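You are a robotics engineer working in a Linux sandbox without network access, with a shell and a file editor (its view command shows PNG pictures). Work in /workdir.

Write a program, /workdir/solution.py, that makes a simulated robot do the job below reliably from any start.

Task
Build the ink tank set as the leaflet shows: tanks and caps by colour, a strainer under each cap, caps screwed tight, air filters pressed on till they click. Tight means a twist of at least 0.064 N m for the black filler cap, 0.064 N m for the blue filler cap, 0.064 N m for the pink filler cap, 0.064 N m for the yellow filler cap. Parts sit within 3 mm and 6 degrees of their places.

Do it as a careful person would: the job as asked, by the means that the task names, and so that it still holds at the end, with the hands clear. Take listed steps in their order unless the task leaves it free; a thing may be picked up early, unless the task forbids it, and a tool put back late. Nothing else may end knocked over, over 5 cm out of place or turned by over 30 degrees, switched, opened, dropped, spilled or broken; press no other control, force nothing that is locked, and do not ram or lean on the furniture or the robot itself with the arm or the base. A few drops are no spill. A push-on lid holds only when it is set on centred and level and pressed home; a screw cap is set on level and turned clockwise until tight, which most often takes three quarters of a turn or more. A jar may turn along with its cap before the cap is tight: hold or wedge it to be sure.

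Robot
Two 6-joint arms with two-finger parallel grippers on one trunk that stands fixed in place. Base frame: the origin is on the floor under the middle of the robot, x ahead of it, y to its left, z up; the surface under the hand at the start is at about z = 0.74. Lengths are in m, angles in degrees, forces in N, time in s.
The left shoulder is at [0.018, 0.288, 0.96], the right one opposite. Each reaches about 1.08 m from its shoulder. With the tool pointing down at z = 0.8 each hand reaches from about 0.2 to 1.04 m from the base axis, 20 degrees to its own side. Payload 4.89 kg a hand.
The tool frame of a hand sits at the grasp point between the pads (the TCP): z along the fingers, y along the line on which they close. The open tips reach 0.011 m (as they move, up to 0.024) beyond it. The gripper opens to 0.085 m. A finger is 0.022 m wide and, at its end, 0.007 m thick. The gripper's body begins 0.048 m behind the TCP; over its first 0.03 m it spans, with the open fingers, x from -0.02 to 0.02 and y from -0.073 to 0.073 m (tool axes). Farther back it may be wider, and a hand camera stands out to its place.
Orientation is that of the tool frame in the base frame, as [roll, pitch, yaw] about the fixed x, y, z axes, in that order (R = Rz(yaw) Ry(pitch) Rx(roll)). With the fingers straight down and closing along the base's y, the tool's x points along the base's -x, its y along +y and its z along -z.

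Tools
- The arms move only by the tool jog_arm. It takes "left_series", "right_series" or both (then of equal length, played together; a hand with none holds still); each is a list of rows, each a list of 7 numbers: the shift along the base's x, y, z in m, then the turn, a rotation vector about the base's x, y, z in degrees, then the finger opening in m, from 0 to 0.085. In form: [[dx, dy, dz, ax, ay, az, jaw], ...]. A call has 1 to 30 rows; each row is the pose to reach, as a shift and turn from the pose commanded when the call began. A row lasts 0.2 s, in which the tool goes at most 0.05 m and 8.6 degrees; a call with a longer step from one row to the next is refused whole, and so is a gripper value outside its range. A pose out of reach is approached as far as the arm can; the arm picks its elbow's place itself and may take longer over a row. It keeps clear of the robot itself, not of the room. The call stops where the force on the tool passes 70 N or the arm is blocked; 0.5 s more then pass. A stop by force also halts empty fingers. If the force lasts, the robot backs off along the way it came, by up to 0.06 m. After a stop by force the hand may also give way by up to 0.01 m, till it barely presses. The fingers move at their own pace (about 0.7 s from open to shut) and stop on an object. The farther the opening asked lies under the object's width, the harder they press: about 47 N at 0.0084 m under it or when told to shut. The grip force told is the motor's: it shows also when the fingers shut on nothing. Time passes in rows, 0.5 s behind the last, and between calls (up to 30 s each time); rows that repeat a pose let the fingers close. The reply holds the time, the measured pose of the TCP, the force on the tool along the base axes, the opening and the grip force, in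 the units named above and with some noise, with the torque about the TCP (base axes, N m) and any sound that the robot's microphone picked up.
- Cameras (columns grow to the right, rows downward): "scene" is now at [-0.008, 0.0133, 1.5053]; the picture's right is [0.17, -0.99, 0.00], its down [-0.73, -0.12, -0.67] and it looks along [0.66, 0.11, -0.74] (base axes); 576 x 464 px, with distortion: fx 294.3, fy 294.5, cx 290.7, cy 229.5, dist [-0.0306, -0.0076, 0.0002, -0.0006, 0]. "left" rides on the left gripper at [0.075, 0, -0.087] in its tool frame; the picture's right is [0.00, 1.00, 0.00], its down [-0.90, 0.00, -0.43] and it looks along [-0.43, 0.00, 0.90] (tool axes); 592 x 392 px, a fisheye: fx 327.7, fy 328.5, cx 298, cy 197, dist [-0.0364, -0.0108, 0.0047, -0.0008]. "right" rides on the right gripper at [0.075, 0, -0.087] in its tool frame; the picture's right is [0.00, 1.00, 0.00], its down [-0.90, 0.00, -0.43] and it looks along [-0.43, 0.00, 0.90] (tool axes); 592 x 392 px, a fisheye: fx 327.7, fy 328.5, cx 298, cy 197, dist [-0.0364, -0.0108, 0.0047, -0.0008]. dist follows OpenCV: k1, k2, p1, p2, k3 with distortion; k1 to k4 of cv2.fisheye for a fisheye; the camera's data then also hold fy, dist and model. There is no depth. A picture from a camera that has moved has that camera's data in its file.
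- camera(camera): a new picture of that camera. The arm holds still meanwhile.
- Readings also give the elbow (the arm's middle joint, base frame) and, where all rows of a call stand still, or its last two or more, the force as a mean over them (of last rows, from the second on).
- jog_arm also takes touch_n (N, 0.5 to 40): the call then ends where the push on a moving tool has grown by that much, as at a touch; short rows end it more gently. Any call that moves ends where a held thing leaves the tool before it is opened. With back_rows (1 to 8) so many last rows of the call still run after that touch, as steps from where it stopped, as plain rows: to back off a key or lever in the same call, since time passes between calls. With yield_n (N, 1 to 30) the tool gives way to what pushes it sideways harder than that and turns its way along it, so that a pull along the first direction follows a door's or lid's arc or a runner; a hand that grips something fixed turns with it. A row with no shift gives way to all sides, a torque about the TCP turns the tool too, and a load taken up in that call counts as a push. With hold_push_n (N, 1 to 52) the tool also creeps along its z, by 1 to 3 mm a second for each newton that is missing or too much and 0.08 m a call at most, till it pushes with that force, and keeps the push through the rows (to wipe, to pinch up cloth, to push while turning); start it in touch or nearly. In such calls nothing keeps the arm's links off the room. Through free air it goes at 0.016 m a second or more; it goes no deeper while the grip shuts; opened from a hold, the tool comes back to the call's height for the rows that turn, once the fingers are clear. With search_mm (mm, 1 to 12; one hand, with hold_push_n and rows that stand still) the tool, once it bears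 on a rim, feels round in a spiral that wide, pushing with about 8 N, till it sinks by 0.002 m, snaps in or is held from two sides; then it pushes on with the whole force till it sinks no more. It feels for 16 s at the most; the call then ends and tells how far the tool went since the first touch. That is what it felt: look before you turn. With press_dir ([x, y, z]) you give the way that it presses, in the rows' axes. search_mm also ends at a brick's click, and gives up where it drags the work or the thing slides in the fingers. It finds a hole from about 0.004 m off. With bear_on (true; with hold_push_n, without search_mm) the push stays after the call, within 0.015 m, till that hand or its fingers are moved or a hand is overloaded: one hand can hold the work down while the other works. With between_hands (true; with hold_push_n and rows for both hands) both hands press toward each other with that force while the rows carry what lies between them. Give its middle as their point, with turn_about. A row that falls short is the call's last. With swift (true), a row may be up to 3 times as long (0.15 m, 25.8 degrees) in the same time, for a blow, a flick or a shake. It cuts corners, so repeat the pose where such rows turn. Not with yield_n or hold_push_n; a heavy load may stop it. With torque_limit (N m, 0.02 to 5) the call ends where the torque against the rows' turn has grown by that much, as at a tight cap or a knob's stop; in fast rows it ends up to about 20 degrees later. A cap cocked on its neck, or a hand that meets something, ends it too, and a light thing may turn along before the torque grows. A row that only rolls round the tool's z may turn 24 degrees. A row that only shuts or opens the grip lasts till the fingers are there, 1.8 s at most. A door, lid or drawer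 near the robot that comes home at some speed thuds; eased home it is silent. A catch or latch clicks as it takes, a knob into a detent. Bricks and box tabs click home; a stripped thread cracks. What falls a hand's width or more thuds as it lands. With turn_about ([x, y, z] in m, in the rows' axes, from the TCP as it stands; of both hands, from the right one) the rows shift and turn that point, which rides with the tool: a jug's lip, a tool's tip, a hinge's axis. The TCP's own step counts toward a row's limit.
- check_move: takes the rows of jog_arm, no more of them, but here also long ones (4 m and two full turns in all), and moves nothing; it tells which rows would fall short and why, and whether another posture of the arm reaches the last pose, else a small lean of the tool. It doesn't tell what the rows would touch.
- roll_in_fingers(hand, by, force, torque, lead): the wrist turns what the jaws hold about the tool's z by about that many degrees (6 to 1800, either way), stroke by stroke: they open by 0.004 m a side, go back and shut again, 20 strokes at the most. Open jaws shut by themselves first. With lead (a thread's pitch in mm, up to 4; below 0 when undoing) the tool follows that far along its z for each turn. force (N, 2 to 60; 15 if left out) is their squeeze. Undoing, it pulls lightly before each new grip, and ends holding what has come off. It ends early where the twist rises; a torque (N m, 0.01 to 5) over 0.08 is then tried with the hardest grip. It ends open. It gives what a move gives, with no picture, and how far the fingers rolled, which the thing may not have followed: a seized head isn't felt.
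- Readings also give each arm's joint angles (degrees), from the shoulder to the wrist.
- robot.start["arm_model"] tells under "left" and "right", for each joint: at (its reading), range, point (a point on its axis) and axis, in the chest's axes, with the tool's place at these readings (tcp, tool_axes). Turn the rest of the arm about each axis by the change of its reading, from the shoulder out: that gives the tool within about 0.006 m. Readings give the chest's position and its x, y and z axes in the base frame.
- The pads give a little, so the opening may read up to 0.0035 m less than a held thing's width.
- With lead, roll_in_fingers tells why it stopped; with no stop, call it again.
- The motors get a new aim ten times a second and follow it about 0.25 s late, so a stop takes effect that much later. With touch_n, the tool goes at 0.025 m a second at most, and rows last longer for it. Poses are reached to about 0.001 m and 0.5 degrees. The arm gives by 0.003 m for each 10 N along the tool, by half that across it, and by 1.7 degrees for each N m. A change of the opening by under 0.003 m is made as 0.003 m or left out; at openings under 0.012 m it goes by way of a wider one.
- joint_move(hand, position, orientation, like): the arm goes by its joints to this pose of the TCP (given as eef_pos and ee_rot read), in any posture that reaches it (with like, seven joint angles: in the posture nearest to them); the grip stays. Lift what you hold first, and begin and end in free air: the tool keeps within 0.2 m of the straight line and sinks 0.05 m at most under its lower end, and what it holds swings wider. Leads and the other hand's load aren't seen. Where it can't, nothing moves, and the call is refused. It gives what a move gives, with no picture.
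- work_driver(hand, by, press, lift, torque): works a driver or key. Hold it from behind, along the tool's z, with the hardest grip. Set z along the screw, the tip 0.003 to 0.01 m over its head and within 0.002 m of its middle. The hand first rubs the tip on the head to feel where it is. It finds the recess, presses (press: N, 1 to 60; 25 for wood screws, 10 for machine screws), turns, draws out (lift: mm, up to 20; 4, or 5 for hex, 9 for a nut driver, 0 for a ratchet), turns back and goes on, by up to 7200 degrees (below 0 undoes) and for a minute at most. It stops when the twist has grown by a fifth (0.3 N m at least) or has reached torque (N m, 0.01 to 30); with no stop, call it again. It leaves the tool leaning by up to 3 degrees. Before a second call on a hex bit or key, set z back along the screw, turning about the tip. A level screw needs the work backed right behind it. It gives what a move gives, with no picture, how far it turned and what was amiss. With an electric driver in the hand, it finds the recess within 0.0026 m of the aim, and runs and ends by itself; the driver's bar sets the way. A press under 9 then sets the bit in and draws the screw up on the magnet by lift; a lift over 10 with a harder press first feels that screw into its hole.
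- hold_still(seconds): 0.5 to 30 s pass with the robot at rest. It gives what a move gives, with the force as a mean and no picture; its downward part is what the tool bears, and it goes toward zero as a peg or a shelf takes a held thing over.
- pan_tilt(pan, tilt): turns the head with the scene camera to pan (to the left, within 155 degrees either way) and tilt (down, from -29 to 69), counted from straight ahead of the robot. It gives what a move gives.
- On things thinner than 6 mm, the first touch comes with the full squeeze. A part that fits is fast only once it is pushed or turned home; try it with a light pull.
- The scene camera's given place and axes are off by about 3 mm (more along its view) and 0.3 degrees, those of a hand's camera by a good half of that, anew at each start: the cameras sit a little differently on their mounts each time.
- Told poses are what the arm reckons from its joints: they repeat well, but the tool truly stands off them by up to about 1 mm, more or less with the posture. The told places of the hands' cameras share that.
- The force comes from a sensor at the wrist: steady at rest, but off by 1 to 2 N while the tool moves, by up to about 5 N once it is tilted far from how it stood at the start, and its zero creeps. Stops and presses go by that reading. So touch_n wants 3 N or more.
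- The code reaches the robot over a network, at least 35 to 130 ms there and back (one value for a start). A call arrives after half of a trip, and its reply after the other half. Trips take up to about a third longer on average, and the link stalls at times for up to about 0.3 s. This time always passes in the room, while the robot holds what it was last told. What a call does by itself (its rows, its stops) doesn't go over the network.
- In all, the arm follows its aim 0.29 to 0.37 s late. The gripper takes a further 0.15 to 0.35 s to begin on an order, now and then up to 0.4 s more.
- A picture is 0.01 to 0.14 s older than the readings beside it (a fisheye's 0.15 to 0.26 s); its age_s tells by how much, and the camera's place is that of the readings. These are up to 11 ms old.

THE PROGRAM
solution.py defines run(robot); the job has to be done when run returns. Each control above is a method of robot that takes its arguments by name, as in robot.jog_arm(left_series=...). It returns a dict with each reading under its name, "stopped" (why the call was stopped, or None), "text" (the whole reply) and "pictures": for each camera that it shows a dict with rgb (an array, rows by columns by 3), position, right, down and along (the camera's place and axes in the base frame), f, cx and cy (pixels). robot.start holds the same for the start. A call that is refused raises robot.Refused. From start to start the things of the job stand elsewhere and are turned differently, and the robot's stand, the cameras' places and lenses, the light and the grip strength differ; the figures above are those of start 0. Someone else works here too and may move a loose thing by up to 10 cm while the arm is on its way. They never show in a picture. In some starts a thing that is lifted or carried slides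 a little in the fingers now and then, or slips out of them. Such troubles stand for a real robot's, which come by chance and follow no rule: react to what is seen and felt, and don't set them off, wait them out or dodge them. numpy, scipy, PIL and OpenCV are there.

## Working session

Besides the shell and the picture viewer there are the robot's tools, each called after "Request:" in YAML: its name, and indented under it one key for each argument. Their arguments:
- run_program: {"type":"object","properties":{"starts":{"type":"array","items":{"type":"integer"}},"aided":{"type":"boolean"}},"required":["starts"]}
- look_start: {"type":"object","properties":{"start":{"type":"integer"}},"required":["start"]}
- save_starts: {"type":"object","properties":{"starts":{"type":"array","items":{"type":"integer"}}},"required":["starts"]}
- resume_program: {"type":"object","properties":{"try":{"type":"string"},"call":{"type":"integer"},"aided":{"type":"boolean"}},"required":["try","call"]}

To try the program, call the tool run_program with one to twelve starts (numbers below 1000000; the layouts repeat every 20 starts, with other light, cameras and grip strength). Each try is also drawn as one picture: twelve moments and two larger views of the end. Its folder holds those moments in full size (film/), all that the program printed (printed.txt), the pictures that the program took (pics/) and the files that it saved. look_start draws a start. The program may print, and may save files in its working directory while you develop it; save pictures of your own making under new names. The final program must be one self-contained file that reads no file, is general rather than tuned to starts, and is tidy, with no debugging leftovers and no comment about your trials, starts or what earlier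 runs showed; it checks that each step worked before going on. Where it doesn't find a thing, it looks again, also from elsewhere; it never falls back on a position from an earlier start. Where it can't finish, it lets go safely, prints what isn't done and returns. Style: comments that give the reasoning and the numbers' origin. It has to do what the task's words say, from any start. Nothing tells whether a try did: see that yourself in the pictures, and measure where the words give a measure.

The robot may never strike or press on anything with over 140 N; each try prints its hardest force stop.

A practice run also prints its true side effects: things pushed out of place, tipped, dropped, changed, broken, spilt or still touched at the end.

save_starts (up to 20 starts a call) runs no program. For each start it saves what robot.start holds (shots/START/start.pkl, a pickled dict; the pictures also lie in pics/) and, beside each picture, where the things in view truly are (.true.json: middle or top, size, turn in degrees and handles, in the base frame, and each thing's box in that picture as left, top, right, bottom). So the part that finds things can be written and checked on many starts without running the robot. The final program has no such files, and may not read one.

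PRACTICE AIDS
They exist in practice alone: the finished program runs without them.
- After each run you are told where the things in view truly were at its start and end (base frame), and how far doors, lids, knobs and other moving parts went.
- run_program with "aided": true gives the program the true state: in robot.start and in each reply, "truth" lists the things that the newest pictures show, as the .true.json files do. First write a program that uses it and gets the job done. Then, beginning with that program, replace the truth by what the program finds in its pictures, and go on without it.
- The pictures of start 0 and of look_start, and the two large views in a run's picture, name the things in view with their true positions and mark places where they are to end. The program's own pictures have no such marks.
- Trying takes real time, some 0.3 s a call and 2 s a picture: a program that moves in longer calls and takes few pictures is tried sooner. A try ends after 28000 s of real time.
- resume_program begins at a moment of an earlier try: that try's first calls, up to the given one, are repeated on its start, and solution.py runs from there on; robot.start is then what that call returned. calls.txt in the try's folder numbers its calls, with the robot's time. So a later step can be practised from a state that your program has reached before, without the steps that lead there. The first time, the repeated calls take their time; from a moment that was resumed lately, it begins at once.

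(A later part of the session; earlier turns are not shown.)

```bash
cd /workdir && cat src/40_views.py src/50_search.py src/55_bench.py
```

```text
# ---------------------------------------------------------------- pictures

WOOD = np.array([195.0, 155.0, 100.0], np.float32)    # every picture is scaled to this table colour


def table_colour(rgb):
    """The table fills much of every picture, so it serves as the white balance card."""
    r, g, b = (rgb[::4, ::4].reshape(-1, 3) + 1).T
    tan = (r > 70) & (np.abs(g / r - 0.79) < 0.1) & (np.abs(b / r - 0.52) < 0.16)
    return np.median(np.stack([r, g, b], 1)[tan], 0) if tan.mean() > 0.03 else WOOD


def colour_shares(rgb):
    """How well (0 to 1) each pixel has each colour. The limits lie between the table's ratios
    (green / red 0.79, blue / red 0.51) and the parts', as they show in light and shade."""
    def rising(value, low, high):
        return np.clip((value - low) / (high - low), 0, 1)

    r, g, b = np.moveaxis(rgb + 4, -1, 0)
    top = np.maximum(np.maximum(r, g), b)
    neutral = rising(np.minimum(np.minimum(r, g), b) / top, 0.60, 0.70)
    lit = rising(top, 45, 65)
    shares = {
        "yellow": rising(b / g, 0.56, 0.44) * rising(g / r, 0.66, 0.73) * rising(g / r, 1.12, 1.02)
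        * rising(top, 90, 120),
        "orange": rising(g / r, 0.73, 0.67) * rising(b / g, 0.9, 0.78) * rising(top, 80, 110),
        "pink": rising(g / r, 0.68, 0.56) * rising(b / g, 0.9, 1.1) * lit,
        "blue": rising(b / r, 1.25, 1.6) * rising(b / g, 0.9, 1.05) * lit,
        "green": rising(g / r, 1.0, 1.15) * rising(b / g, 0.92, 0.82) * rising(top, 25, 40),
        "white": neutral * rising(top, 125, 160),
        "grey": rising(b / r, 0.78, 0.88) * rising(b / r, 1.4, 1.25) * rising(g / r, 0.8, 0.88)
        * rising(top, 88, 104) * rising(top, 215, 185),
        "black": np.maximum(neutral * rising(top, 120, 100), rising(top, 72, 55)),
        "table": rising(np.abs(g / r - 0.79), 0.1, 0.06) * rising(np.abs(b / r - 0.5), 0.17, 0.12)
        * rising(top, 70, 90),
    }
    shares["brown"] = rising(g / r, 0.74, 0.70) * rising(b / g, 0.9, 0.78) * lit
    return shares


class View:
    """One picture with its camera. `mount` is the correction of the told camera pose, and
    `cover` lists the (shape, pose)s of the fingers and their load, which hide part of it."""

    def __init__(self, picture, mount=None, cover=()):
        self.rgb = picture["rgb"].astype(np.float32)
        self.told = np.eye(4)
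        axes = np.stack([picture["right"], picture["down"], picture["along"]], 1)
        self.told[:3, :3] = Rotation.from_matrix(axes).as_matrix()
        self.told[:3, 3] = picture["position"]
        self.pose = self.told if mount is None else self.told @ mount
        self.focal = np.array([picture["f"], picture.get("fy", picture["f"])])
        self.centre = np.array([picture["cx"], picture["cy"]])
        self.dist = np.array(picture["dist"], float)
        self.fisheye = picture["model"] == "fisheye"
        self.cover = list(cover)
        self.rgb *= WOOD / table_colour(self.rgb)
        self.colours = colour_shares(cv2.GaussianBlur(self.rgb, (0, 0), 0.7))

    @property
    def eye(self):
        return self.pose[:3, 3]

    def pixels(self, points, camera=None):
        x, y, z = np.moveaxis(carry(inv(self.pose if camera is None else camera), points), -1, 0)
        k = self.dist
        if self.fisheye:
            r = np.maximum(np.hypot(x, y), 1e-9)
            angle = np.minimum(np.arctan2(r, z), 1.4)
            a2 = angle * angle
            scale = angle * (1 + a2 * (k[0] + a2 * (k[1] + a2 * (k[2] + a2 * k[3])))) / r
            u, v = x * scale, y * scale
        else:
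            a, b = (np.clip(c / np.maximum(z, 1e-6), -1.4, 1.4) for c in (x, y))
            r2 = a * a + b * b
            scale = 1 + r2 * (k[0] + r2 * (k[1] + r2 * k[4]))
            u = a * scale + 2 * k[2] * a * b + k[3] * (r2 + 2 * a * a)
            v = b * scale + 2 * k[3] * a * b + k[2] * (r2 + 2 * b * b)
        return np.stack([u, v], -1) * self.focal + self.centre

    def rays(self, pixels):
        matrix = np.eye(3)
        matrix[[0, 1], [0, 1]], matrix[:2, 2] = self.focal, self.centre
        undo = cv2.fisheye.undistortPoints if self.fisheye else cv2.undistortPoints
        flat = undo(np.array(pixels, float).reshape(-1, 1, 2), matrix, self.dist)[:, 0]
        return unit(np.c_[flat, np.ones(len(flat))] @ self.pose[:3, :3].T)

    def on_level(self, pixels, z):
        rays = self.rays(pixels)
        return self.eye + rays * ((z - self.eye[2]) / np.minimum(rays[:, 2:], -1e-3))

    def sample(self, image, pixels):
        grid = np.asarray(pixels, np.float32)
        grid = grid[None] if grid.ndim == 2 else grid
        out = cv2.remap(image, grid, None, cv2.INTER_LINEAR, borderMode=cv2.BORDER_REPLICATE)
        return out[0] if np.ndim(pixels) == 2 else out

    def shows(self, points, others=()):
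        """Which points are in the picture and not behind the fingers or the (shape, pose)s."""
        pixels = self.pixels(points)
        size = np.array(self.rgb.shape[1::-1])
        seen = ((pixels > 4) & (pixels < size - 5)).all(-1)
        if self.fisheye:
            seen &= norm(pixels - self.centre) < 0.98 * self.focal[0]   # its corners are black
        for shape, pose in [*others, *self.cover]:
            eye = carry(inv(pose), self.eye)
            sight = carry(inv(pose), points) - eye
            seen &= first_hit(shape, eye, unit(sight))[0] > norm(sight) - 0.3 * MM
        return seen


# The mix of red, green and blue in which each colour stands out above all that lies round it.
STANDS_OUT = {
    "black": (-0.45, -0.45, -0.1), "white": (-0.15, 0.15, 1.0), "label": (0.33, 0.34, 0.33),
    "grey": (-0.8, 0.0, 1.0), "yellow": (0.3, 0.6, -1.0), "pink": (0.7, -1.0, 0.3),
    "blue": (-1.0, 0.2, 0.8), "green": (-1.0, 1.0, 0.0), "orange": (1.0, -0.7, -0.5),
    "mesh": (-0.8, 0.0, 1.0), "paper": (-0.15, 0.15, 1.0), "brown": (0.6, -1.0, -0.2),
}


def expected_edges(view, shape, pose, others=()):
    """The outline points of a part that should show in the view: in the part's frame, in
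    pixels, their outward normals in the picture, and their colour mixes."""
    eye = carry(inv(pose), view.eye)
    drawn = [k for k, piece in enumerate(shape) if piece.edge in STANDS_OUT]
    outlines = [shape[k].outline(eye) for k in drawn]
    owner = np.repeat(drawn, [len(outline[0]) for outline in outlines])
    points, tangents, outward = joined(outlines)
    across = unit(np.cross(tangents, points - eye))
    across *= np.sign((across * outward).sum(1))[:, None]
    colours = np.array([piece.colour for piece in shape] + [""])
    flat = np.array([piece.flat for piece in shape])[owner]
    keep = view.shows(carry(pose, points), others)
    # A mark has to be in sight on both sides of its rim. A solid has to be the first thing met
    # just inside its outline, with nothing nearer or of its own colour just outside.
    for side in (-1, 1):
        sight = points + side * MM * np.where(flat[:, None], 0.8 * outward, 0.6 * across) - eye
        distance, met = first_hit(shape, eye, unit(sight))
        solid = met == owner if side < 0 else (
            (colours[met] != colours[owner]) & (distance > norm(sight) - 2 * MM))
        keep &= np.where(flat, distance > norm(sight) - 0.3 * MM, solid)
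    mixes = np.array([STANDS_OUT.get(piece.edge, (0, 0, 0)) for piece in shape])[owner[keep]]
    points, tangents, across = points[keep], tangents[keep], across[keep]
    pixels = view.pixels(carry(pose, points))
    along = view.pixels(carry(pose, points + 0.1 * MM * tangents)) - pixels
    normals = unit(along[:, ::-1] * [1, -1])
    out = view.pixels(carry(pose, points + 0.1 * MM * across)) - pixels
    return points, pixels, normals * np.sign((normals * out).sum(1))[:, None], mixes


def find_edges(view, pixels, normals, mixes, reach):
    """Along each normal, within `reach` pixels: where the colour falls off most steeply, and
    by how much (grey levels over two pixels)."""
    if not len(pixels):
        return np.zeros(0), np.zeros(0)
    steps = np.arange(-2 * reach - 3, 2 * reach + 4) / 2
    line = pixels[:, None] + steps[:, None] * normals[:, None]
    beside = normals[:, None, ::-1] * [1, -1]
    rgb = sum(view.sample(view.rgb, line + k * beside) for k in (-1, 0, 1)) / 3
    profile = np.einsum("nsc,nc->ns", rgb, mixes)
    fall, steps = profile[:, :-4] - profile[:, 4:], steps[2:-2]
    middle = fall[:, 1:-1]
    peaks = np.where((middle >= fall[:, :-2]) & (middle >= fall[:, 2:]), middle, 0)
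    best = (peaks * (1 - 0.4 * (steps[1:-1] / reach) ** 2)).argmax(1)      # the nearer the better
    rows = np.arange(len(best))
    a, b, c = (fall[rows, best + k] for k in range(3))
    fraction = np.clip((a - c) / np.minimum(2 * (a - 2 * b + c), -1e-6), -0.5, 0.5)
    return steps[best + 1] + fraction / 2, peaks[rows, best]


EDGE_CONTRAST = 10     # grey levels; wood grain and picture noise stay below this
EDGE_NOISE = 1.5       # pixels; counted generously, since neighbouring points err together


class Fit:
    """A part's pose fitted to its outline in one or more views.

    `freedom` is how far it may be from the first guess, along and about its own axes (mm and
    degrees). With `mount_freedom` the camera's mounting is fitted along with it. `score` is the
    share of the outline that was found within a pixel of its place."""

    def __init__(self, views, shape, pose, freedom, reaches=(8, 5, 3, 2, 2), others=(),
                 mount_freedom=(0,) * 6):
        spread = np.array([*freedom, *mount_freedom], float)
        free = np.flatnonzero(spread)
        state = np.zeros(12)
        cameras = [view.pose for view in views]

        def misses(state, matches):
            moved = nudged(pose, state[:6])
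            return np.concatenate([
                ((view.pixels(carry(moved, points), nudged(camera, state[6:])) - found)
                 * normals).sum(1)
                for view, camera, (points, found, normals) in zip(views, cameras, matches)])

        self.score, self.count = 0.0, 0
        for reach in reaches:
            matches, strengths = [], []
            for view in views:
                points, pixels, normals, mixes = expected_edges(
                    view, shape, nudged(pose, state[:6]), others)
                offsets, strength = find_edges(view, pixels, normals, mixes, reach)
                matches.append((points, pixels + offsets[:, None] * normals, normals))
                strengths.append(strength)
            trust = np.clip(np.concatenate(strengths) / EDGE_CONTRAST - 1, 0, 1)
            if trust.sum() < 8:
                self.score = 0.0
                break
            miss = misses(state, matches)
            slope = np.stack([(misses(state + 0.01 * np.eye(12)[k], matches) - miss) / 0.01
                              for k in free], 1) * spread[free]
            for width in (reach, reach / 2, reach / 4, reach / 4):      # ever stricter on strays
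                weight = trust / (1 + (miss / width) ** 2) ** 2 / EDGE_NOISE ** 2
                step = -np.linalg.solve(slope.T @ (slope * weight[:, None]) + np.eye(len(free)),
                                        slope.T @ (miss * weight) + state[free] / spread[free])
                state[free] += step * spread[free]
                miss = miss + slope @ step
            for view, camera in zip(views, cameras):
                view.pose = nudged(camera, state[6:])
            self.count = len(miss)
            self.score = float(np.mean((trust > 0) & (np.abs(miss) < 1.0)))
        self.pose, self.step = nudged(pose, state[:6]), state[:6]
        self.mount = nudged(np.eye(4), state[6:])


# ---------------------------------------------------------------- finding a part in a picture

WORKPLACE = np.array([[0.25, -0.65], [1.25, 0.95]])       # x, y bounds of the table, with room


def free_pixels(view, others, level):
    """The share of each pixel that sees down to that level, past the fingers and known things."""
    height, width = view.rgb.shape[:2]
    pixels = np.stack(np.meshgrid(np.arange(0.5, width, 2), np.arange(0.5, height, 2)), -1)
    spots = view.on_level(pixels.reshape(-1, 2), level)
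    free = view.shows(spots, others) & in_workplace(spots, 0.2)
    return cv2.resize(free.reshape(pixels.shape[:2]).astype(np.float32), (width, height))


def in_workplace(spots, margin=0.0):
    return ((spots[:, :2] > WORKPLACE[0] - margin) & (spots[:, :2] < WORKPLACE[1] + margin)).all(1)


class Matcher:
    """Compares a part, painted in its colours, with the picture round one pixel."""

    SIZE, SLACK = 26, 9      # the painted patch's radius and how far it is slid, in cells

    def __init__(self, view, part, pixel, free, floor):
        self.view, self.part, self.pixel, self.floor = view, part, pixel, floor
        distance = norm(view.on_level([pixel], floor + part.anchor[2])[0] - view.eye)
        radius = norm(part.corners - part.anchor).max() * view.focal[0] / distance
        self.cell = (1.15 * radius + 4) / self.SIZE
        steps = np.arange(-self.SIZE - self.SLACK, self.SIZE + self.SLACK + 1) * self.cell
        grid = pixel + np.stack(np.meshgrid(steps, steps), -1)
        inner = grid[self.SLACK:-self.SLACK, self.SLACK:-self.SLACK]
        self.rays = view.rays(inner.reshape(-1, 2)).reshape(*inner.shape[:2], 3)
        self.free = view.sample(free, grid)
        self.names = np.array([piece.colour or "any" for piece in part.shape] + [""])
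        self.shares = {}
        for colour in set(self.names) & {"paper", *view.colours}:
            image = view.colours["white" if colour == "paper" else colour]
            image = cv2.blur(image, (max(1, round(self.cell)),) * 2)
            self.shares[colour] = view.sample(image, grid) * self.free

    def placed(self, rest, yaw, pixel):
        pose = standing((0, 0), yaw, self.floor) @ rest
        anchor = carry(pose, self.part.anchor)
        return shift(*(self.view.on_level([pixel], anchor[2])[0] - anchor)) @ pose

    def match(self, rest, yaw):
        """The best overlap (0 to 1) of each colour's painted and seen area, and its pixel."""
        def summed(image, mask):
            return np.maximum(cv2.matchTemplate(image, mask.astype(np.float32), cv2.TM_CCORR), 0)

        pose = self.placed(rest, yaw, self.pixel)
        met = first_hit(self.part.shape, carry(inv(pose), self.view.eye), self.rays @ pose[:3, :3])[1]
        painted = self.names[met]
        halo = ndimage.binary_dilation(met >= 0, iterations=5) & (painted != "any")
        total = weights = telling = 1e-6
        for colour, share in self.shares.items():
            own = painted == colour
            if own.sum() > 3:
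                area = summed(self.free, own)
                overlap = summed(share, own) / (area + summed(share, halo & ~own) + 1)
                total, weights = total + overlap * np.sqrt(area), weights + np.sqrt(area)
                if colour == self.part.colour or colour == "paper":
                    telling = overlap
        in_view = summed(self.free, met >= 0) / max((met >= 0).sum(), 1)
        score = np.sqrt(telling * total / np.maximum(weights, 1)) * np.minimum(in_view / 0.75, 1)
        row, column = np.unravel_index(score.argmax(), score.shape)
        return score[row, column], self.pixel + (np.array([column, row]) - self.SLACK) * self.cell


def colour_patches(view, part, free, floor, near):
    """The middles of the patches that have the part's colour and aren't far too small for it."""
    least = {"holder": 2500, "plate": 2000, "rack": 1000, "leaflet": 10000}.get(part.kind, 60)  # mm2
    mask = (view.colours[part.colour] * free > 0.5).astype(np.uint8)
    if least > 100:
        mask = cv2.morphologyEx(mask, cv2.MORPH_OPEN, np.ones((3, 3), np.uint8))
    _, _, stats, middles = cv2.connectedComponentsWithStats(mask)
    if len(middles) < 2:
        return []
    spots = view.on_level(middles[1:], floor + part.anchor[2])
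    areas = stats[1:, cv2.CC_STAT_AREA] * (norm(spots - view.eye) / view.focal[0] / MM) ** 2
    good = (areas > least) & in_workplace(spots)
    if near is not None:
        good &= norm(spots[:, :2] - near[:2]) < 0.2
    return middles[1:][good][np.argsort(-areas[good])][:12]


def search(view, part, others, rests, floor, near):
    """Where the part may be in the view: a list of (quality, pose). The quality is the overlap
    of the colours times the share of the outline that was found."""
    # A strainer's head may stand over the rack, which must not mask it.
    free = free_pixels(view, others, floor + (COLLAR + 1 if part.kind == "strainer" else 1) * MM)
    found = []
    for pixel in colour_patches(view, part, free, floor, near):
        matcher = Matcher(view, part, pixel, free, floor)
        for rest in rests:
            spins = part.is_round and abs(rest[2, 2]) > 0.99
            trials = sorted(((*matcher.match(rest, yaw), yaw)
                             for yaw in ([0] if spins else range(0, 360, 15))), key=lambda t: -t[0])
            # Much looks alike from both ends: the outline has to decide between them.
            turned = [t for t in trials if abs(wrap(t[2] - trials[0][2])) > 150]
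            for overlap, spot, yaw in trials[:1] + turned[:part.kind not in ("tank", "rack")]:
                if overlap < 0.3:
                    continue
                for step in (6, 3, 1.5):
                    closer = Matcher(view, part, spot, free, floor)
                    overlap, spot, yaw = max(
                        ((*closer.match(rest, yaw + k * step), yaw + k * step)
                         for k in ([0] if spins else (-1, 0, 1))), key=lambda t: t[0])
                pose = closer.placed(rest, yaw, spot)
                fit = Fit([view], part.shape, pose, resting_freedom(part, pose), (5, 3, 2, 2), others)
                found.append((float(overlap) * fit.score, fit.pose))
    return found


def resting_freedom(part, pose):
    """A resting part may be off along the table and about the vertical, and hardly otherwise."""
    vertical = np.abs(pose[2, :3]) > 0.8
    freedom = np.r_[np.where(vertical, 0.3, 6.0), np.where(vertical, 6.0, 0.3)]
    if part.is_round:
        freedom[5] = 0
    return freedom


# ---------------------------------------------------------------- what is known of the table

class Bench:
    """All the things on the table, with their poses as far as they are known."""

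    def __init__(self):
        self.leaflet, self.rack, self.stand = make_leaflet(), make_rack(), make_stand()
        self.holder, self.plate = make_holder(), make_plate()
        self.tanks = [make_tank(ink) for ink in INKS]
        self.caps = [make_cap(ink) for ink in INKS]
        self.strainers = [make_strainer() for _ in INKS]
        self.filters = [make_filter() for _ in INKS]
        # Each group is masked before the next is sought: the leaflet shows parts, necks look like
        # caps, and any tank has black print.
        self.groups = [[self.leaflet], [self.holder], [self.plate],
                       *([tank] for tank in self.tanks[::-1]), [self.rack],
                       *([cap] for cap in self.caps[::-1]), self.strainers, self.filters]
        self.parts = [part for group in self.groups for part in group] + [self.stand]
        self.carried = None
        self.seen_at = []       # where things have stood, so where the table is

    def known(self, *but):
        return [part for part in self.parts if part.pose is not None and part not in but]

    def others(self, *but):
        return [(part.shape, part.pose) for part in self.known(*but)]

    def fitted(self):
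        return [part for part in self.parts if part.seat is not None]

    def gaps(self, points, *but):
        """Each point's distance from the things. The leaflet is known less well, by 15 mm."""
        return np.min([np.ones(len(points))] + [part.gaps(points) - (part is self.leaflet) * 15 * MM
                                                for part in self.known(*but)], 0)

    def whole_set(self):
        """The holder with all that is fitted, as one part."""
        shape = self.holder.shape + [Shifted(piece, part.seat[:3, 3])
                                     for part in self.fitted() for piece in part.shape]
        if self.plate.seat is None:
            return Part("holder", "holder", shape, "black", (0, 0, 20), [np.eye(4)])
        return Part("holder", "holder", shape, "grey", (0, 0, PLATE_TOP), [np.eye(4)])

    def put(self, part, pose):
        """Note a pose, or with None that it isn't known. Fitted parts go with the holder."""
        if pose is not None:
            part.trace = pose[:3, 3]
            if part is self.holder:
                pose = standing(part.trace, yaw_of(pose))
        part.pose = pose
        if part is self.holder:
            for fitted in self.fitted():
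                self.put(fitted, None if pose is None else pose @ fitted.seat)

    def confirm(self, part, view):
        """Whether the view shows the part within a few mm of its pose, which is then corrected."""
        shape, own = part.shape, [part]
        if part is self.holder:
            shape, own = self.whole_set().shape, [part, *self.fitted()]
        fit = Fit([view], shape, part.pose, resting_freedom(part, part.pose), others=self.others(*own))
        if fit.count < 20 or fit.score < (0.4 if part is self.holder else 0.55):
            return False
        self.put(part, fit.pose)
        return True

    def locate(self, views, fallen=False, only=None):
        """Seek the missing things in the views, or `only` one kind near its trace; with
        `fallen`, however they may lie."""
        for group in self.groups:
            wanted = [part for part in group if part.pose is None and part.seat is None
                      and part is not self.carried and only in (None, part)]
            if not wanted:
                continue
            part = self.whole_set() if wanted[0] is self.holder else wanted[0]
            rests = part.rests if fallen else part.rests[:1]
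            floors = [TABLE]
            if fallen and part.is_round and self.plate.seat is not None:
                floors.append(TABLE + PLATE_TOP * MM)
            usable = [view for view in views if view.fisheye or part is self.leaflet]
            others, near = self.others(), only and only.trace
            sightings = [[found for floor in floors
                          for found in search(view, part, others, rests, floor, near)]
                         for view in usable]
            for pose in self.believed(part, usable, sightings):
                if wanted and self.has_room(part, pose):
                    self.put(wanted.pop(0), pose)
                    self.seen_at.append(pose[:2, 3])
            if part is self.plate and part.pose is not None and self.stand.pose is None:
                self.stand.pose = standing(part.trace, yaw_of(part.pose))

    def believed(self, part, views, sightings):
        """The sighted poses, those first that the views agree on best. A view that has a pose in
        full sight and doesn't show the part there counts against it."""
        others, ranked = self.others(), []
        for quality, pose in itertools.chain(*sightings):
            votes, weights = [], []
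            for view, seen in zip(views, sightings):
                vote = max([q for q, other in seen if alike(part, pose, other)], default=0.0)
                clear = view.shows(carry(pose, part.corners), others).mean() > 0.9
                votes.append(vote)
                weights.append((vote > 0 or clear) / norm(view.eye - pose[:3, 3]) ** 2)
            support = np.average(votes, weights=weights) if quality > 0 else 0.0
            if quality > 0.25 and support > 0.17:
                ranked.append((support + 0.2 * quality, pose))
        return [pose for _, pose in sorted(ranked, key=lambda r: -r[0])]

    def has_room(self, part, pose):
        """Whether the part could be there: not in another thing, and if raised, on the plate."""
        middle = carry(pose, [part.corners.mean(0)])
        if part.is_round and middle[0, 2] > TABLE + PLATE_TOP * MM \
                and (self.plate.pose is None or self.plate.gaps(middle)[0] > 0.02):
            return False
        return all(other.gaps(middle)[0] > 4 * MM for other in self.known(self.rack, self.stand))


def alike(part, a, b):
    """Whether two sightings from different places can be of the same thing lying the same way."""
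    reach, axis = 0.012 + 0.06 * part.radius, 2 if part.is_round or part.kind == "leaflet" else 0
    cosine = a[:3, axis] @ b[:3, axis]
    return (norm(a[:3, 3] - b[:3, 3]) < reach and abs(a[2, 3] - b[2, 3]) < 6 * MM
            and (abs(cosine) if part.kind == "rack" else cosine) > 0.9)
```

```bash
cd /workdir && cat src/60_hand.py src/70_plans.py
```

```text
# ---------------------------------------------------------------- moving a hand

DOWN = np.diag([-1.0, 1.0, -1.0, 1.0])     # the tool pointing down, its camera toward the robot
OPEN = 0.085
GIVE = np.array([0.15, 0.15, 0.3]) * MM    # how far the arm gives for each newton


class Setback(Exception):
    """A step didn't work. The part in work is looked at afresh and tried again."""


def tool_at(point, yaw=0.0, pitch=0.0):
    """A tool pose; `pitch` swings the fingers forward, away from the camera's side."""
    return shift(*point) @ turn(z=yaw) @ turn(y=-pitch) @ DOWN


def tool_yaw(tool):
    return np.degrees(np.arctan2(-tool[0, 1], tool[1, 1]))


def tool_lean(tool):
    return 180 - lean_of(tool)


def raised(pose, height):
    return shift(z=height) @ pose


def at_height(pose, z):
    return raised(pose, z - pose[2, 3])


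class Hand:
    """One arm with its gripper and camera. The arm's sizes are those of robot.start["arm_model"]:
    links of 0.425 and 0.392 m, a wrist 0.133 m to the side, 0.1 m out and 0.242 m to the TCP.

    `aim` is the commanded pose, `load` the part in the fingers and `held` its pose in the tool."""

    def __init__(self, robot, name, readings):
        self.robot, self.name, self.readings = robot, name, readings
        self.side = 1 if name == "left" else -1
        self.base = np.array([0.06, 0.42 * self.side, 0.96])
        self.home = tool_at([0.47, 0.6 * self.side, 1.08])     # out of the other arm's way
        self.aim, self.jaw = self.pose, OPEN
        self.mount = self.load = self.held = None
        self.sounds = []

    def reading(self, key):
        return self.readings[f"{self.name}_{key}"]

    @property
    def pose(self):
        pose = shift(*self.reading("eef_pos"))
        pose[:3, :3] = Rotation.from_euler("xyz", self.reading("ee_rot"), degrees=True).as_matrix()
        return pose

    @property
    def force(self):
        return np.array(self.reading("contact_force"))

    @property
    def grips_something(self):
        return self.reading("gripper_width") > self.jaw + 1.5 * MM and self.reading("grasp_force") > 5

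    def call(self, tool, **arguments):
        reply = getattr(self.robot, tool)(**arguments)
        self.readings.update(reply)
        if reply.get("heard"):
            self.sounds.append(str(reply["heard"]))
        return reply

    def heading(self, tool):
        """The direction in which the arm points when the tool has this pose."""
        x, y, _ = carry(tool, [0, 0, -0.242]) - self.base
        return np.degrees(np.arctan2(y, x) + self.side * np.arcsin(min(0.133 / np.hypot(x, y), 1)))

    def roll(self, tool):
        """The last joint's angle, which has to stay within 175 degrees."""
        return wrap(tool_yaw(tool) - self.heading(tool))

    def wrist(self, tool):
        """The middles of the wrist's joints, from the tool to the forearm's end."""
        heading = np.radians(self.heading(tool))
        sideways = np.array([-np.sin(heading), np.cos(heading), 0])
        last = carry(tool, [0, 0, -0.242])
        middle = last - 0.1 * unit(np.cross(tool[:3, 2], sideways))
        return np.array([last, middle, middle - sideways * ((middle - self.base) @ sideways)])

    def stretch(self, tool):
        """How far the arm is stretched beyond 0.803 m, at which the elbow is still well bent."""
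        return norm(self.wrist(tool)[2] - self.base) - 0.803

    def reaches(self, tool):
        """Within reach, and not so far across that it would meet the other arm at rest."""
        return (-0.55 < self.stretch(tool) <= 0 and abs(self.roll(tool)) < 168
                and tool[1, 3] * self.side > -0.28)

    def path(self, start, goal, pace=0.045):
        """The poses of the rows from start to goal, turning the way that the last joint allows."""
        yaws = tool_yaw(start), tool_yaw(goal)
        swing = self.roll(goal) - self.roll(start) + wrap(self.heading(goal) - self.heading(start))
        tilts = [turn_between(DOWN, turn(z=-yaw) @ pose) for yaw, pose in zip(yaws, (start, goal))]
        way = goal[:3, 3] - start[:3, 3]
        count = int(max(norm(way) / pace, np.hypot(swing, norm(tilts[1] - tilts[0])) / 8)) + 1
        return [shift(*start[:3, 3] + way * s) @ turn(z=yaws[0] + swing * s)
                @ turn(*tilts[0] + (tilts[1] - tilts[0]) * s) @ DOWN
                for s in np.arange(1, count + 1) / count]

    def follow(self, poses, **options):
        """Play poses as rows, in calls short enough to turn less than half a turn each. Returns
        why the hand was stopped, if it was."""
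        for first in range(0, len(poses), 21):
            chunk = poses[first:first + 21]
            rows = [[*map(float, pose[:3, 3] - self.aim[:3, 3]),
                     *map(float, turn_between(self.aim, pose)), float(self.jaw)] for pose in chunk]
            stopped = self.call("jog_arm", **{self.name + "_series": rows}, **options)["stopped"]
            if not stopped:
                self.reckon(chunk[-1])
                continue
            if "row's line" in stopped:
                self.reckon(min(chunk, key=lambda pose: norm(pose[:3, 3] - self.pose[:3, 3])))
            else:
                self.aim = self.pose
            return stopped
        return None

    def reckon(self, expected):
        """Rows count from the commanded pose, which isn't told. The joints move in steps of about
        1 mm or 0.5 degrees, so a smaller miss says little about it; a larger one is believed."""
        give = np.where(np.abs(self.force) > 3, self.force, 0) * GIVE
        miss = self.pose[:3, 3] - give - expected[:3, 3]
        twist = turn_between(expected, self.pose)
        self.aim = turn(*twist * np.where(np.abs(twist) > 0.8, 1, 0.2)) @ expected
        self.aim[:3, 3] = expected[:3, 3] + miss * np.where(np.abs(miss) > 1.2 * MM, 1, 0.2)

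    def move(self, *goals, pace=0.045, rest=0, **options):
        poses = [self.aim]
        for goal in goals:
            poses += self.path(poses[-1], goal, pace)
        return self.follow(poses[1:] + poses[-1:] * rest, **options)

    def go(self, *goals, **options):
        """A move that must arrive, with its load."""
        stopped = self.move(*goals, **options)
        if self.load and not self.grips_something:
            raise Setback(f"the {self.load.name} slipped out of the fingers")
        if stopped or norm(self.pose[:3, 3] - goals[-1][:3, 3]) > 8 * MM:
            raise Setback(f"the {self.name} hand didn't get there: {stopped or 'out of reach'}")

    def set_jaw(self, opening):
        self.jaw = float(np.clip(opening, 0, OPEN))
        self.follow([self.aim] * 3)

    def ease(self):
        """Take back a push that is still commanded, or the hand would sink once it lets go."""
        self.move(raised(self.aim, max(self.force[2], 0) * GIVE[2]))

    def twist(self):
        """The mean torque about the vertical, above 0 against a clockwise turn."""
        self.call("hold_still", seconds=1.0)
        return self.reading("ft_torque")[2]

    def look(self):
        picture = self.call("camera", camera=self.name)["pictures"][self.name]
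        return View(picture, self.mount, [(gripper_shape(self.reading("gripper_width")), self.pose)])


# ---------------------------------------------------------------- planning grips and ways

CLEAR = TABLE + 0.128      # 11 mm over the tallest thing but the leaflet: a cap not yet screwed down
ROOM = -2.5 * MM           # the least room for the hand, whose model is oversized
STEEPEST = 58              # degrees that the tool may lean before the wrist comes near the things

Grip = namedtuple("Grip", "hand tool width")       # `tool` is the tool's pose in the part's frame


def open_for(width):
    return width + 12 * MM


def lowest_tip(tool, width):
    return carry(tool, [[x, 0, tip_reach(width)] for x in (-0.011, 0.011)])[:, 2].min()


def grips_on(part, hand, pitches):
    """The grips that close level across the part's axis, with the tips off what it lies on."""
    way = part.way
    floor = part.heights.min() if part.is_round else TABLE
    for yaw, pitch in itertools.product(range(0, 360, 15 if part.is_round else 90), pitches):
        width = way.widths[yaw % 180 != 0] * MM
        if open_for(width) > OPEN:
            continue
        tool = part.pose @ tool_at([0, 0, way.grip * MM], yaw, pitch) \
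            @ shift(z=way.bite * MM - tip_reach(width))
        if abs(tool[2, 1]) < 0.12 and tool_lean(tool) < STEEPEST:
            tool = raised(tool, max(0, floor + 1.8 * MM - lowest_tip(tool, width)))
            yield Grip(hand, inv(part.pose) @ tool, width)


def over(part, tool, width):
    """The tool pose raised until the tips are 10 mm above the part."""
    return raised(tool, part.heights.max() + 10 * MM - lowest_tip(tool, width))


def room_for(bench, hand, tool, width, *but):
    """How near the open hand and its wrist (joints of 60 mm radius) come to other things."""
    points = carry(tool, hand_points(round(open_for(width), 3)))
    if not hand.reaches(tool) or points[:, 2].min() < TABLE + ROOM:
        return -np.inf
    return min(bench.gaps(points, *but).min(), bench.gaps(hand.wrist(tool), *but).min() - 0.06)


def ranked_grips(bench, part, grips):
    """The grips that can be made, best first: with 8 mm of room, little lean and little roll."""
    ranked = []
    for grip in grips:
        tool = part.pose @ grip.tool
        if grip.hand.reaches(over(part, tool, grip.width)):
            room = room_for(bench, grip.hand, tool, grip.width, part)
            if room > ROOM:
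                ranked.append((-min(room / MM, 8) + tool_lean(tool) / 8
                               + abs(grip.hand.roll(tool)) / 60, grip))
    return [grip for _, grip in sorted(ranked, key=lambda r: r[0])]


def free_spots(bench, part, near):
    """Spots among those where things have stood that have room round them, best first."""
    stood = np.array(bench.seen_at)
    grid = np.stack(np.meshgrid(*[np.arange(low, high, 0.02) for low, high
                                  in zip(stood.min(0), stood.max(0))]), -1).reshape(-1, 2)
    grid = grid[Delaunay(stood).find_simplex(grid) >= 0]
    reach = norm(part.corners[:, :2]).max()
    room = bench.gaps(np.c_[grid, np.full(len(grid), TABLE + 3 * MM)], part) - reach
    cost = 0.15 * norm(grid - near[:2]) - np.minimum(room, 0.06)
    return [grid[k] for k in np.argsort(cost) if room[k] > 15 * MM]


def aloft(hand, tool):
    """The pose raised until hand and load pass over all things, and drawn back into reach."""
    low = lowest_tip(tool, hand.jaw)
    if hand.load:
        low = min(low, carry(tool @ hand.held, hand.load.corners)[:, 2].min())
    tool = raised(tool, max(0, CLEAR - low))
    while hand.stretch(tool) > 0:
        tool = shift(*unit((hand.base - tool[:3, 3])[:2]) * 3 * MM) @ tool
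    return tool


def route(bench, hand, goal):
    """The poses from above the hand to above the goal, drawn toward the robot as far as it takes
    to keep off the leaflet, which is too tall to pass over."""
    def room(tool):
        if bench.leaflet.pose is None:
            return np.inf
        points = carry(tool, hand_points(OPEN)[::5])
        if hand.load:
            points = np.r_[points, carry(tool @ hand.held, hand.load.corners)]
        return bench.leaflet.gaps(points).min()

    start, end = aloft(hand, hand.aim), aloft(hand, goal)
    wanted = min(0.04, room(start), room(end)) - 5 * MM
    for back in (0, 0.04, 0.08, 0.12, 0.18, 0.24):
        stops = [start, shift(-back) @ start, shift(-back) @ end, end] if back else [start, end]
        poses = [aloft(hand, pose) for a, b in zip(stops, stops[1:]) for pose in hand.path(a, b)]
        if min(map(room, poses)) > wanted:
            break
    return [start] + poses
```

```bash
cd /workdir && cat src/80_handling.py src/90_job.py
```

```text
# ---------------------------------------------------------------- finding, taking, setting down

# Tool places (x, y, z) and pitches from which the hand cameras together see the whole table.
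FAR, NEAR = (0.73, 1.10, -21), (0.56, 1.06, -10)
IN_FINGERS = (3, 0.3, 3, 0.5, 8, 0.5)      # how a part can slide between the pads (mm, degrees)


class Handler:
    """Moves things about with either hand, one at a time."""

    def __init__(self, robot):
        self.robot, self.bench = robot, Bench()
        readings = dict(robot.start)
        self.left, self.right = self.hands = [Hand(robot, name, readings) for name in ("left", "right")]
        self.reference = None

    def travel(self, hand, goal):
        """Go up, across over all things, and down by feel. The other arm gets out of the way."""
        for other in self.hands:
            if other is not hand and norm(other.aim[:3, 3] - other.home[:3, 3]) > 0.1:
                other.go(*route(self.bench, other, other.home))
        poses = route(self.bench, hand, goal)
        if norm(poses[-1][:3, 3] - goal[:3, 3]) < 2 * MM:
            hand.go(*poses, rest=2)
        else:
            hand.go(*poses)
            hand.go(goal, pace=0.005, touch_n=6, rest=1)

    def look(self, hand):
        """A picture, with which the part in the fingers is checked and its slide measured."""
        view = hand.look()
        if hand.load:
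            fit = self.fit_in_fingers(hand, view, hand.held)
            slide = fit.pose, self.reference
            if fit.score < 0.35:
                raise Setback(f"the {hand.load.name} doesn't sit in the fingers as it did")
            now = inv(hand.pose) @ fit.pose
            moved = norm(view.pixels(carry(fit.pose, hand.load.corners))
                         - view.pixels(carry(hand.pose @ self.reference, hand.load.corners)))
            if np.median(moved) > 2.5:
                hand.held = now @ inv(self.reference) @ hand.held
                self.reference = now
            view.cover.append((hand.load.shape, hand.pose @ hand.held))
        return view

    @staticmethod
    def fit_in_fingers(hand, view, held):
        across = abs(held[1, 1]) > 0.7      # whether the jaws close along the part's y or its x
        freedom = np.array(IN_FINGERS)[[0, 1, 2, 3, 4, 5] if across else [1, 0, 2, 4, 3, 5]]
        return Fit([view], hand.load.shape, hand.pose @ held, freedom, (12, 8, 5, 3, 2, 2))

    def survey(self, afresh=False):
        """Picture the whole table and seek all that is missing; `afresh`, all that is loose too."""
        views = []
        for hand, y, (x, z, pitch) in ((self.left, 0.55, FAR), (self.left, 0.55, NEAR),
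                                       (self.right, -0.25, NEAR), (self.right, -0.25, FAR),
                                       (self.left, 0.12, NEAR), (self.left, 0.12, FAR)):
            if not hand.load:
                hand.jaw = OPEN
            self.travel(hand, tool_at([x, y, z], 0, pitch))
            views.append(self.look(hand))
            if hand is self.right and len(views) == 3 and self.bench.leaflet.pose is None:
                views.append(View(self.robot.camera(camera="scene")["pictures"]["scene"]))
        if afresh:
            for part in self.bench.known(self.bench.leaflet, self.bench.stand, *self.bench.fitted()):
                self.bench.put(part, None)
        self.bench.locate(views, fallen=afresh)

    def find(self, part):
        """Look for a part round its trace from three sides, and then all over the table."""
        if part.trace is not None:
            hand = next((hand for hand in self.hands if hand.load),
                        self.left if part.trace[1] > -0.05 else self.right)
            views = []
            for swing in (0, 70, -70):
                spot = tool_at([*part.trace[:2], 1.0])
                tool = tool_at(spot[:3, 3], hand.heading(spot) + swing, -15)
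                if not hand.load:
                    hand.jaw = OPEN
                self.travel(hand, aloft(hand, tool))
                views.append(self.look(hand))
                self.bench.locate(views, fallen=True, only=part)
                if part.pose is not None:
                    return
        self.survey(afresh=True)
        if part.pose is None:
            raise Setback(f"the {part.name} can't be found")

    def sight(self, part, view):
        """Correct a part's pose by a close picture. It must be within 12 mm of where it was."""
        before = part.pose
        if self.bench.confirm(part, view):
            return
        self.bench.put(part, None)
        self.bench.locate([view], fallen=True, only=part)
        if part.pose is None or not alike(part, before, part.pose):
            raise Setback(f"the {part.name} isn't where it was")

    def calibrate(self, hand):
        """Find how the camera sits on its mount. Rolling the wrist over the holder moves no other
        joint, so whatever the three pictures disagree on comes from the mount."""
        holder, views = self.bench.holder, []
        centre = aloft(hand, tool_at(holder.pose[:3, 3]))
        for roll in (-100, 0, 100):
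            self.travel(hand, tool_at(centre[:3, 3], hand.heading(centre) + roll))
            views.append(hand.look())
            self.sight(holder, views[-1])
        fit = Fit(views, self.bench.whole_set().shape, holder.pose, (6, 6, 0.5, 0.1, 0.1, 3),
                  others=self.bench.others(holder, *self.bench.fitted()),
                  mount_freedom=(1.7, 1.7, 2.5, 0.2, 0.2, 0.2))
        if fit.score < 0.4:
            raise Setback("the camera couldn't be calibrated")
        hand.mount = fit.mount
        self.bench.put(holder, fit.pose)

    def pick(self, part, grip):
        """Look at the part from just above, take it, and note how it sits in the fingers."""
        hand, bench = grip.hand, self.bench
        hand.jaw = open_for(grip.width)
        self.travel(hand, over(part, part.pose @ grip.tool, grip.width))
        before = part.pose
        self.sight(part, hand.look())
        if part.is_round and abs(before[2, 2]) > 0.9:
            bench.put(part, shift(*part.trace - before[:3, 3]) @ before)
        tool = part.pose @ grip.tool
        if room_for(bench, hand, tool, grip.width, part) < ROOM:
            raise Setback(f"the {part.name} needs another grip")
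        hand.go(over(part, tool, grip.width))
        hand.go(tool, pace=0.004, touch_n=5)
        hand.set_jaw(grip.width - part.way.squeeze * MM)
        if not hand.grips_something or abs(hand.reading("gripper_width") - grip.width) > 3.5 * MM:
            raise Setback(f"the fingers didn't close on the {part.name}")
        # It still stands on its support, which fixes the one thing that a picture tells badly.
        view = hand.look()
        bench.confirm(part, view)
        if part.is_round and part.upright:
            part.pose = standing(part.trace, tool_yaw(hand.pose), part.trace[2])
        hand.load, hand.held, bench.carried = part, inv(hand.pose) @ part.pose, part
        self.reference = inv(hand.pose) @ self.fit_in_fingers(hand, view, hand.held).pose
        lifted = over(part, tool, grip.width)
        bench.put(part, None)
        hand.go(lifted, pace=0.012)

    def let_go(self, hand):
        """Open the fingers by 5 mm a side and rise clear of everything."""
        if hand.load:
            self.bench.put(hand.load, hand.pose @ hand.held)
        hand.load = self.bench.carried = None
        hand.set_jaw(hand.reading("gripper_width") + 10 * MM)
        top = aloft(hand, hand.aim)
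        hand.go(raised(hand.aim, min(0.025, top[2, 3] - hand.aim[2, 3])), top, pace=0.025)

    def places_for(self, part, hand, held, width, near):
        """Free poses on the table in which a hand can leave the part as nearly upright as the
        tool's lean allows, within easy reach of the left hand."""
        for rest in [np.eye(4)] + part.rests[:0:-1]:
            if tool_lean(rest @ inv(held)) > STEEPEST or lean_of(rest) > 135:
                continue
            for spot in free_spots(self.bench, part, near):
                down = tool_at([*spot, CLEAR])
                if not self.left.reaches(shift(0.03) @ down) or spot[1] < -0.15:
                    continue
                for swing in (0, 180, 90, -90):
                    pose = standing(spot, hand.heading(down) + swing - tool_yaw(rest @ inv(held))) @ rest
                    body = carry(pose, part.corners)
                    if room_for(self.bench, hand, pose @ inv(held), width, part) > 2 * MM \
                            and self.bench.gaps(body, part).min() > 15 * MM:
                        yield pose
                        break

    def set_down(self, hand):
        """Leave the load on a spot that a picture shows to be bare table."""
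        part, taken = hand.load, []
        width = hand.reading("gripper_width")
        for pose in self.places_for(part, hand, hand.held, width, self.bench.holder.trace):
            if any(norm(pose[:3, 3] - spot) < 0.06 for spot in taken):
                continue
            self.travel(hand, aloft(hand, pose @ inv(hand.held)))
            view = self.look(hand)
            ring = np.concatenate([circle_points(pose[:3, 3], radius)[0]
                                   for radius in np.arange(5 * MM, part.radius + 0.015, 5 * MM)])
            ring[:, 2] = TABLE
            pixels = view.pixels(ring[view.shows(ring, self.bench.others())])
            if len(pixels) and view.sample(view.colours["table"], pixels).mean() < 0.9:
                taken.append(pose[:3, 3])
                continue
            tool = pose @ inv(hand.held)
            self.travel(hand, raised(tool, 8 * MM))
            hand.move(raised(tool, -6 * MM), pace=0.001, touch_n=4)
            hand.ease()
            self.let_go(hand)
            self.bench.put(part, pose)
            return
        raise Setback(f"there is no free spot for the {part.name}")

    def relocate(self, part):
        """Bring a part that is out of reach, hemmed in or fallen to where it can be taken well.
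        A fallen part is gripped aslant, so that the hand's swing to the other side rights it."""
        pitches = (0, -20, 20, -35, 35) if part.upright else (-45, 45, -55, 55, -35, 35, -135, 135)
        grips = [grip for hand in self.hands for grip in grips_on(part, hand, pitches)]
        for grip in ranked_grips(self.bench, part, grips):
            places = self.places_for(part, grip.hand, inv(grip.tool), grip.width, part.trace)
            if next(places, None) is not None:
                self.pick(part, grip)
                self.set_down(grip.hand)
                return
        self.bench.put(part, None)
        raise Setback(f"no hand can get at the {part.name}")


# ---------------------------------------------------------------- the job

TRIES = 8           # for each part
THREAD = 3 * MM     # a cap sinks by this much a turn, and runs down in two turns
SNUG = 0.09         # N m: the 0.064 asked for, and more than the sensor's noise on top
TIGHT = 0.14        # N m: the twist aimed at; the pads slip on a cap at about 0.24


def pecks():
    """Offsets on a triangular grid of unit step, the nearest first."""
    grid = [np.array([i + j / 2, j * np.sqrt(3) / 2]) for i in range(-3, 4) for j in range(-3, 4)]
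    return sorted((p for p in grid if norm(p) < 2.1), key=lambda p: round(norm(p), 3))


class Job(Handler):
    """Builds the set in the leaflet's order."""

    def steps(self):
        """For each step: the parts that would do, and the bay (None for the plate)."""
        bench = self.bench
        yield from (([tank], bay) for bay, tank in enumerate(bench.tanks))
        yield [bench.plate], None
        yield from ((bench.strainers, bay) for bay in range(4))
        yield from (([cap], bay) for bay, cap in enumerate(bench.caps))
        yield from ((bench.filters, bay) for bay in range(4))

    def build(self):
        steps = list(self.steps())
        try:
            self.persist(self.survey)
            while steps:
                self.install(*steps[0])
                steps.pop(0)
        except Setback as setback:
            print("Stopped:", setback)
            for parts, bay in steps:
                print("Not done:", parts[0].name, "" if bay is None else f"in the {INKS[bay]} bay")
        self.withdraw()

    def persist(self, action):
        """Repeat an action until it works, freeing the hands after each setback."""
        for attempt in range(TRIES):
            try:
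                if attempt:
                    self.free_hands()
                return action()
            except (Setback, self.robot.Refused) as setback:
                reason = str(setback)
                print("Again, since", reason)
        raise Setback(reason)

    def free_hands(self):
        """Set down what is still held and rise. What has slipped out has to be found anew."""
        for hand in self.hands:
            part = hand.load
            if part and hand.grips_something:
                self.set_down(hand)
            elif part or aloft(hand, hand.aim)[2, 3] > hand.aim[2, 3] + 2 * MM:
                self.let_go(hand)
                if part:
                    self.bench.put(part, None)

    def withdraw(self):
        try:
            self.persist(self.free_hands)
        except Setback as setback:
            print("Not done: letting go, since", setback)
        for hand in self.hands:
            hand.move(*route(self.bench, hand, hand.home))

    def install(self, parts, bay):
        """Fit one of the parts. What a try has achieved is kept for the next."""
        before = self.bench.fitted()

        def attempt():
            if self.bench.holder.pose is None:
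                self.find(self.bench.holder)
            x = 0 if bay is None else BAYS[bay]
            seat = shift(x * MM, *np.array(parts[0].way.seat) * MM)
            hand = self.hand_for(seat)
            if hand.mount is None:
                self.calibrate(hand)
            part = next((p for p in parts if p.seat is not None and p not in before), None)
            if part is None:
                part = self.fetch(hand, [p for p in parts if p.seat is None], seat)
                self.insert(hand, part, seat, bay)
            else:
                self.inspect(hand, part)
            if part.kind in ("plate", "cap", "filter"):
                {"plate": self.press_plate, "cap": self.screw, "filter": self.click}[part.kind](hand, part)
            self.inspect(hand, part)

        self.persist(attempt)

    def hand_for(self, seat):
        spot = carry(self.bench.holder.pose, seat[:3, 3])
        for hand in self.hands:
            if hand.stretch(tool_at([*spot[:2], CLEAR + 0.02])) < 0 and spot[1] * hand.side > -0.25:
                return hand
        raise Setback("the holder is out of reach")

    def fetch(self, hand, parts, seat):
        """Take whichever of the parts is easiest, from straight above and across its y."""
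        bench = self.bench
        for _ in range(4):
            known = [part for part in parts if part.pose is not None]
            known.sort(key=lambda part: norm(part.trace - hand.base))
            if not known:
                self.find(parts[0])
                continue
            for part in known:
                grips = [grip for grip in grips_on(part, hand, [0]) if part.upright
                         and (part.is_round or abs(grip.tool[1, 1]) > 0.9 and room_for(
                             bench, hand, raised(bench.holder.pose @ seat @ grip.tool, 0.02),
                             grip.width, part, bench.holder, *bench.fitted()) > ROOM)]
                for grip in ranked_grips(bench, part, grips)[:1]:
                    self.pick(part, grip)
                    return part
            self.relocate(known[0])
        raise Setback(f"the {parts[0].name} can't be brought into reach")

    def along_row(self, hand, point):
        """The tool pose at a point of the holder's frame with the jaws closing along the row,
        if possible with the camera at the front, away from the leaflet."""
        tools = [self.bench.holder.pose @ tool_at(point, yaw) for yaw in (90, -90)]
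        return max(tools, key=lambda tool: (abs(hand.roll(tool)) < 120) - abs(hand.roll(tool)) / 1e3)

    def view_set(self, hand, tool_of, aside):
        """Look at the set from beside `tool_of()`, and follow it if it has been moved."""
        holder = self.bench.holder
        for _ in range(3):
            self.travel(hand, aloft(hand, tool_of() @ shift(*np.array(aside) * MM)))
            view = self.look(hand)
            try:
                self.sight(holder, view)
                return view
            except Setback:
                if holder.pose is None:
                    self.find(holder)
        raise Setback("the holder can't be made out")

    def insert(self, hand, part, seat, bay):
        """Lower the held part into its place. If it lands on the rim it is lifted and tried a
        little to the side: sliding it would drag the tank, which is loose in its bay."""
        bench, way = self.bench, part.way
        spin = np.eye(4)
        if part.is_round:
            spin = turn(z=tool_yaw(self.along_row(hand, seat[:3, 3])) - yaw_of(bench.holder.pose))

        def goal():
            return raised(bench.holder.pose @ seat @ spin, way.rest * MM) @ inv(hand.held)

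        view = self.view_set(hand, goal, way.aside)
        if part.is_round:
            tank = bench.tanks[bay]
            fit = Fit([view], socket(part, tank), tank.pose, (2, 2, 0.01, 0, 0, 0), (5, 3, 2, 2),
                      bench.others(tank))
            if fit.score > 0.5 and fit.count > 8:
                seat = shift(*fit.step[:2] * MM) @ seat
        self.travel(hand, raised(goal(), (way.entry + 6) * MM))
        for offset in pecks():
            target = shift(*offset * way.play * MM) @ goal()
            start = raised(target, (way.entry + 3) * MM)
            hand.go(at_height(hand.aim, start[2, 3]), start, pace=0.01)
            hand.move(raised(target, -5 * MM), pace=0.0012, touch_n=4)
            if not hand.grips_something:
                raise Setback(f"the {part.name} slipped out of the fingers")
            if hand.pose[2, 3] < target[2, 3] + 2.8 * MM:
                break
        else:
            raise Setback(f"the {part.name} doesn't go in")
        if part.is_round:
            seat = shift(*carry(inv(bench.holder.pose) @ hand.pose, hand.held[:3, 3])[:2], seat[2, 3])
        hand.ease()
        part.seat = seat
        hand.sounds.clear()
        self.let_go(hand)
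        bench.put(bench.holder, bench.holder.pose)

    def inspect(self, hand, part):
        """See that the part is in its place; if not, it has to be found and fitted anew."""
        bench = self.bench
        view = self.view_set(hand, lambda: self.along_row(hand, part.seat[:3, 3]), (-20, 0))
        shape = part.shape[:1] if part.kind == "strainer" else part.shape
        fit = Fit([view], shape, part.pose, (2, 2, 2, 1, 1, 0 if part.is_round else 1),
                  others=bench.others(part))
        if fit.score < 0.4 or norm(fit.step[:3]) > 4 + part.way.rest:
            part.seat = None
            bench.put(part, None)
            raise Setback(f"the {part.name} isn't seen in its place")

    def feel(self, hand, point, pushes=()):
        """Touch a point of the holder's frame with the shut finger tips, and push with each force
        until something snaps. Returns how much too high it is."""
        tool = raised(self.along_row(hand, point), tip_reach(0))
        hand.jaw = 0.0
        self.travel(hand, raised(tool, 12 * MM))
        if not hand.move(raised(tool, -4 * MM), pace=0.001, touch_n=4):
            raise Setback("there was nothing to touch")
        for push in pushes:
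            if not any("snap" in sound for sound in hand.sounds):
                hand.follow([hand.aim] * 5, hold_push_n=push)
        height = hand.pose[2, 3] - tool[2, 3]
        hand.go(aloft(hand, hand.aim))
        return height

    def press_plate(self, hand, plate):
        """The plate may hang on a neck: a light push between the outer necks drops it home."""
        for x in (-52, 52):
            if self.feel(hand, np.array([x, 4, PLATE_TOP]) * MM, [12]) > 2.5 * MM:
                raise Setback("the cover plate doesn't go down")

    def click(self, hand, part):
        """Push the filter on, no harder than it takes; such fits need up to 45 N."""
        top = part.seat[:3, 3] + UP * FILTER_TOP * MM
        self.feel(hand, top, (18, 28, 38, 50))
        if not any("snap" in sound for sound in hand.sounds):
            raise Setback("the air filter didn't click")

    def screw(self, hand, cap):
        """Turn the cap clockwise, stroke by stroke, until it is tight. The push of 8 N keeps it
        in its thread and gives the holder the friction on the table not to turn along."""
        way, width = cap.way, cap.way.widths[0] * MM
        axis = carry(self.bench.holder.pose, cap.seat[:3, 3])
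        axis[2] += THREAD + (way.grip - way.bite) * MM + tip_reach(width)
        heading = hand.heading(tool_at(axis))
        hand.jaw = open_for(width)
        self.travel(hand, tool_at(axis, heading + 160))
        for _ in range(7):
            hand.go(tool_at(axis, heading + 160))
            zero = hand.twist()
            hand.set_jaw(width - way.squeeze * MM)
            if not hand.grips_something:
                raise Setback(f"the fingers didn't close on the {cap.name}")
            tight = self.stroke(hand, zero)
            hand.ease()
            hand.set_jaw(open_for(width))
            if tight:
                break
        hand.go(aloft(hand, hand.aim))
        if not tight:
            raise Setback(f"the {cap.name} doesn't get tight")
        if self.feel(hand, cap.seat[:3, 3] + UP * CAP_TOP * MM) > 2 * MM:
            raise Setback(f"the {cap.name} is stiff but not down")

    @staticmethod
    def stroke(hand, zero):
        """Turn as far as the wrist goes. Where the twist rises, go on in small steps and measure
        it at rest. Returns whether the cap is tight."""
        def twisted(angle, **options):
            goal = hand.aim @ turn(z=angle)
            return hand.move(goal, **options)

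        while hand.roll(hand.aim) > -110:
            stopped = twisted(min(140, hand.roll(hand.aim) + 115), hold_push_n=8, torque_limit=0.08)
            twist = hand.twist() - zero
            if stopped or twist > 0.05:
                for _ in range(8):
                    if twist > TIGHT or hand.roll(hand.aim) < -162:
                        break
                    twisted(4, hold_push_n=12)
                    twist = hand.twist() - zero
                if twist > SNUG:
                    return True
        return False


def run(robot):
    Job(robot).build()
```

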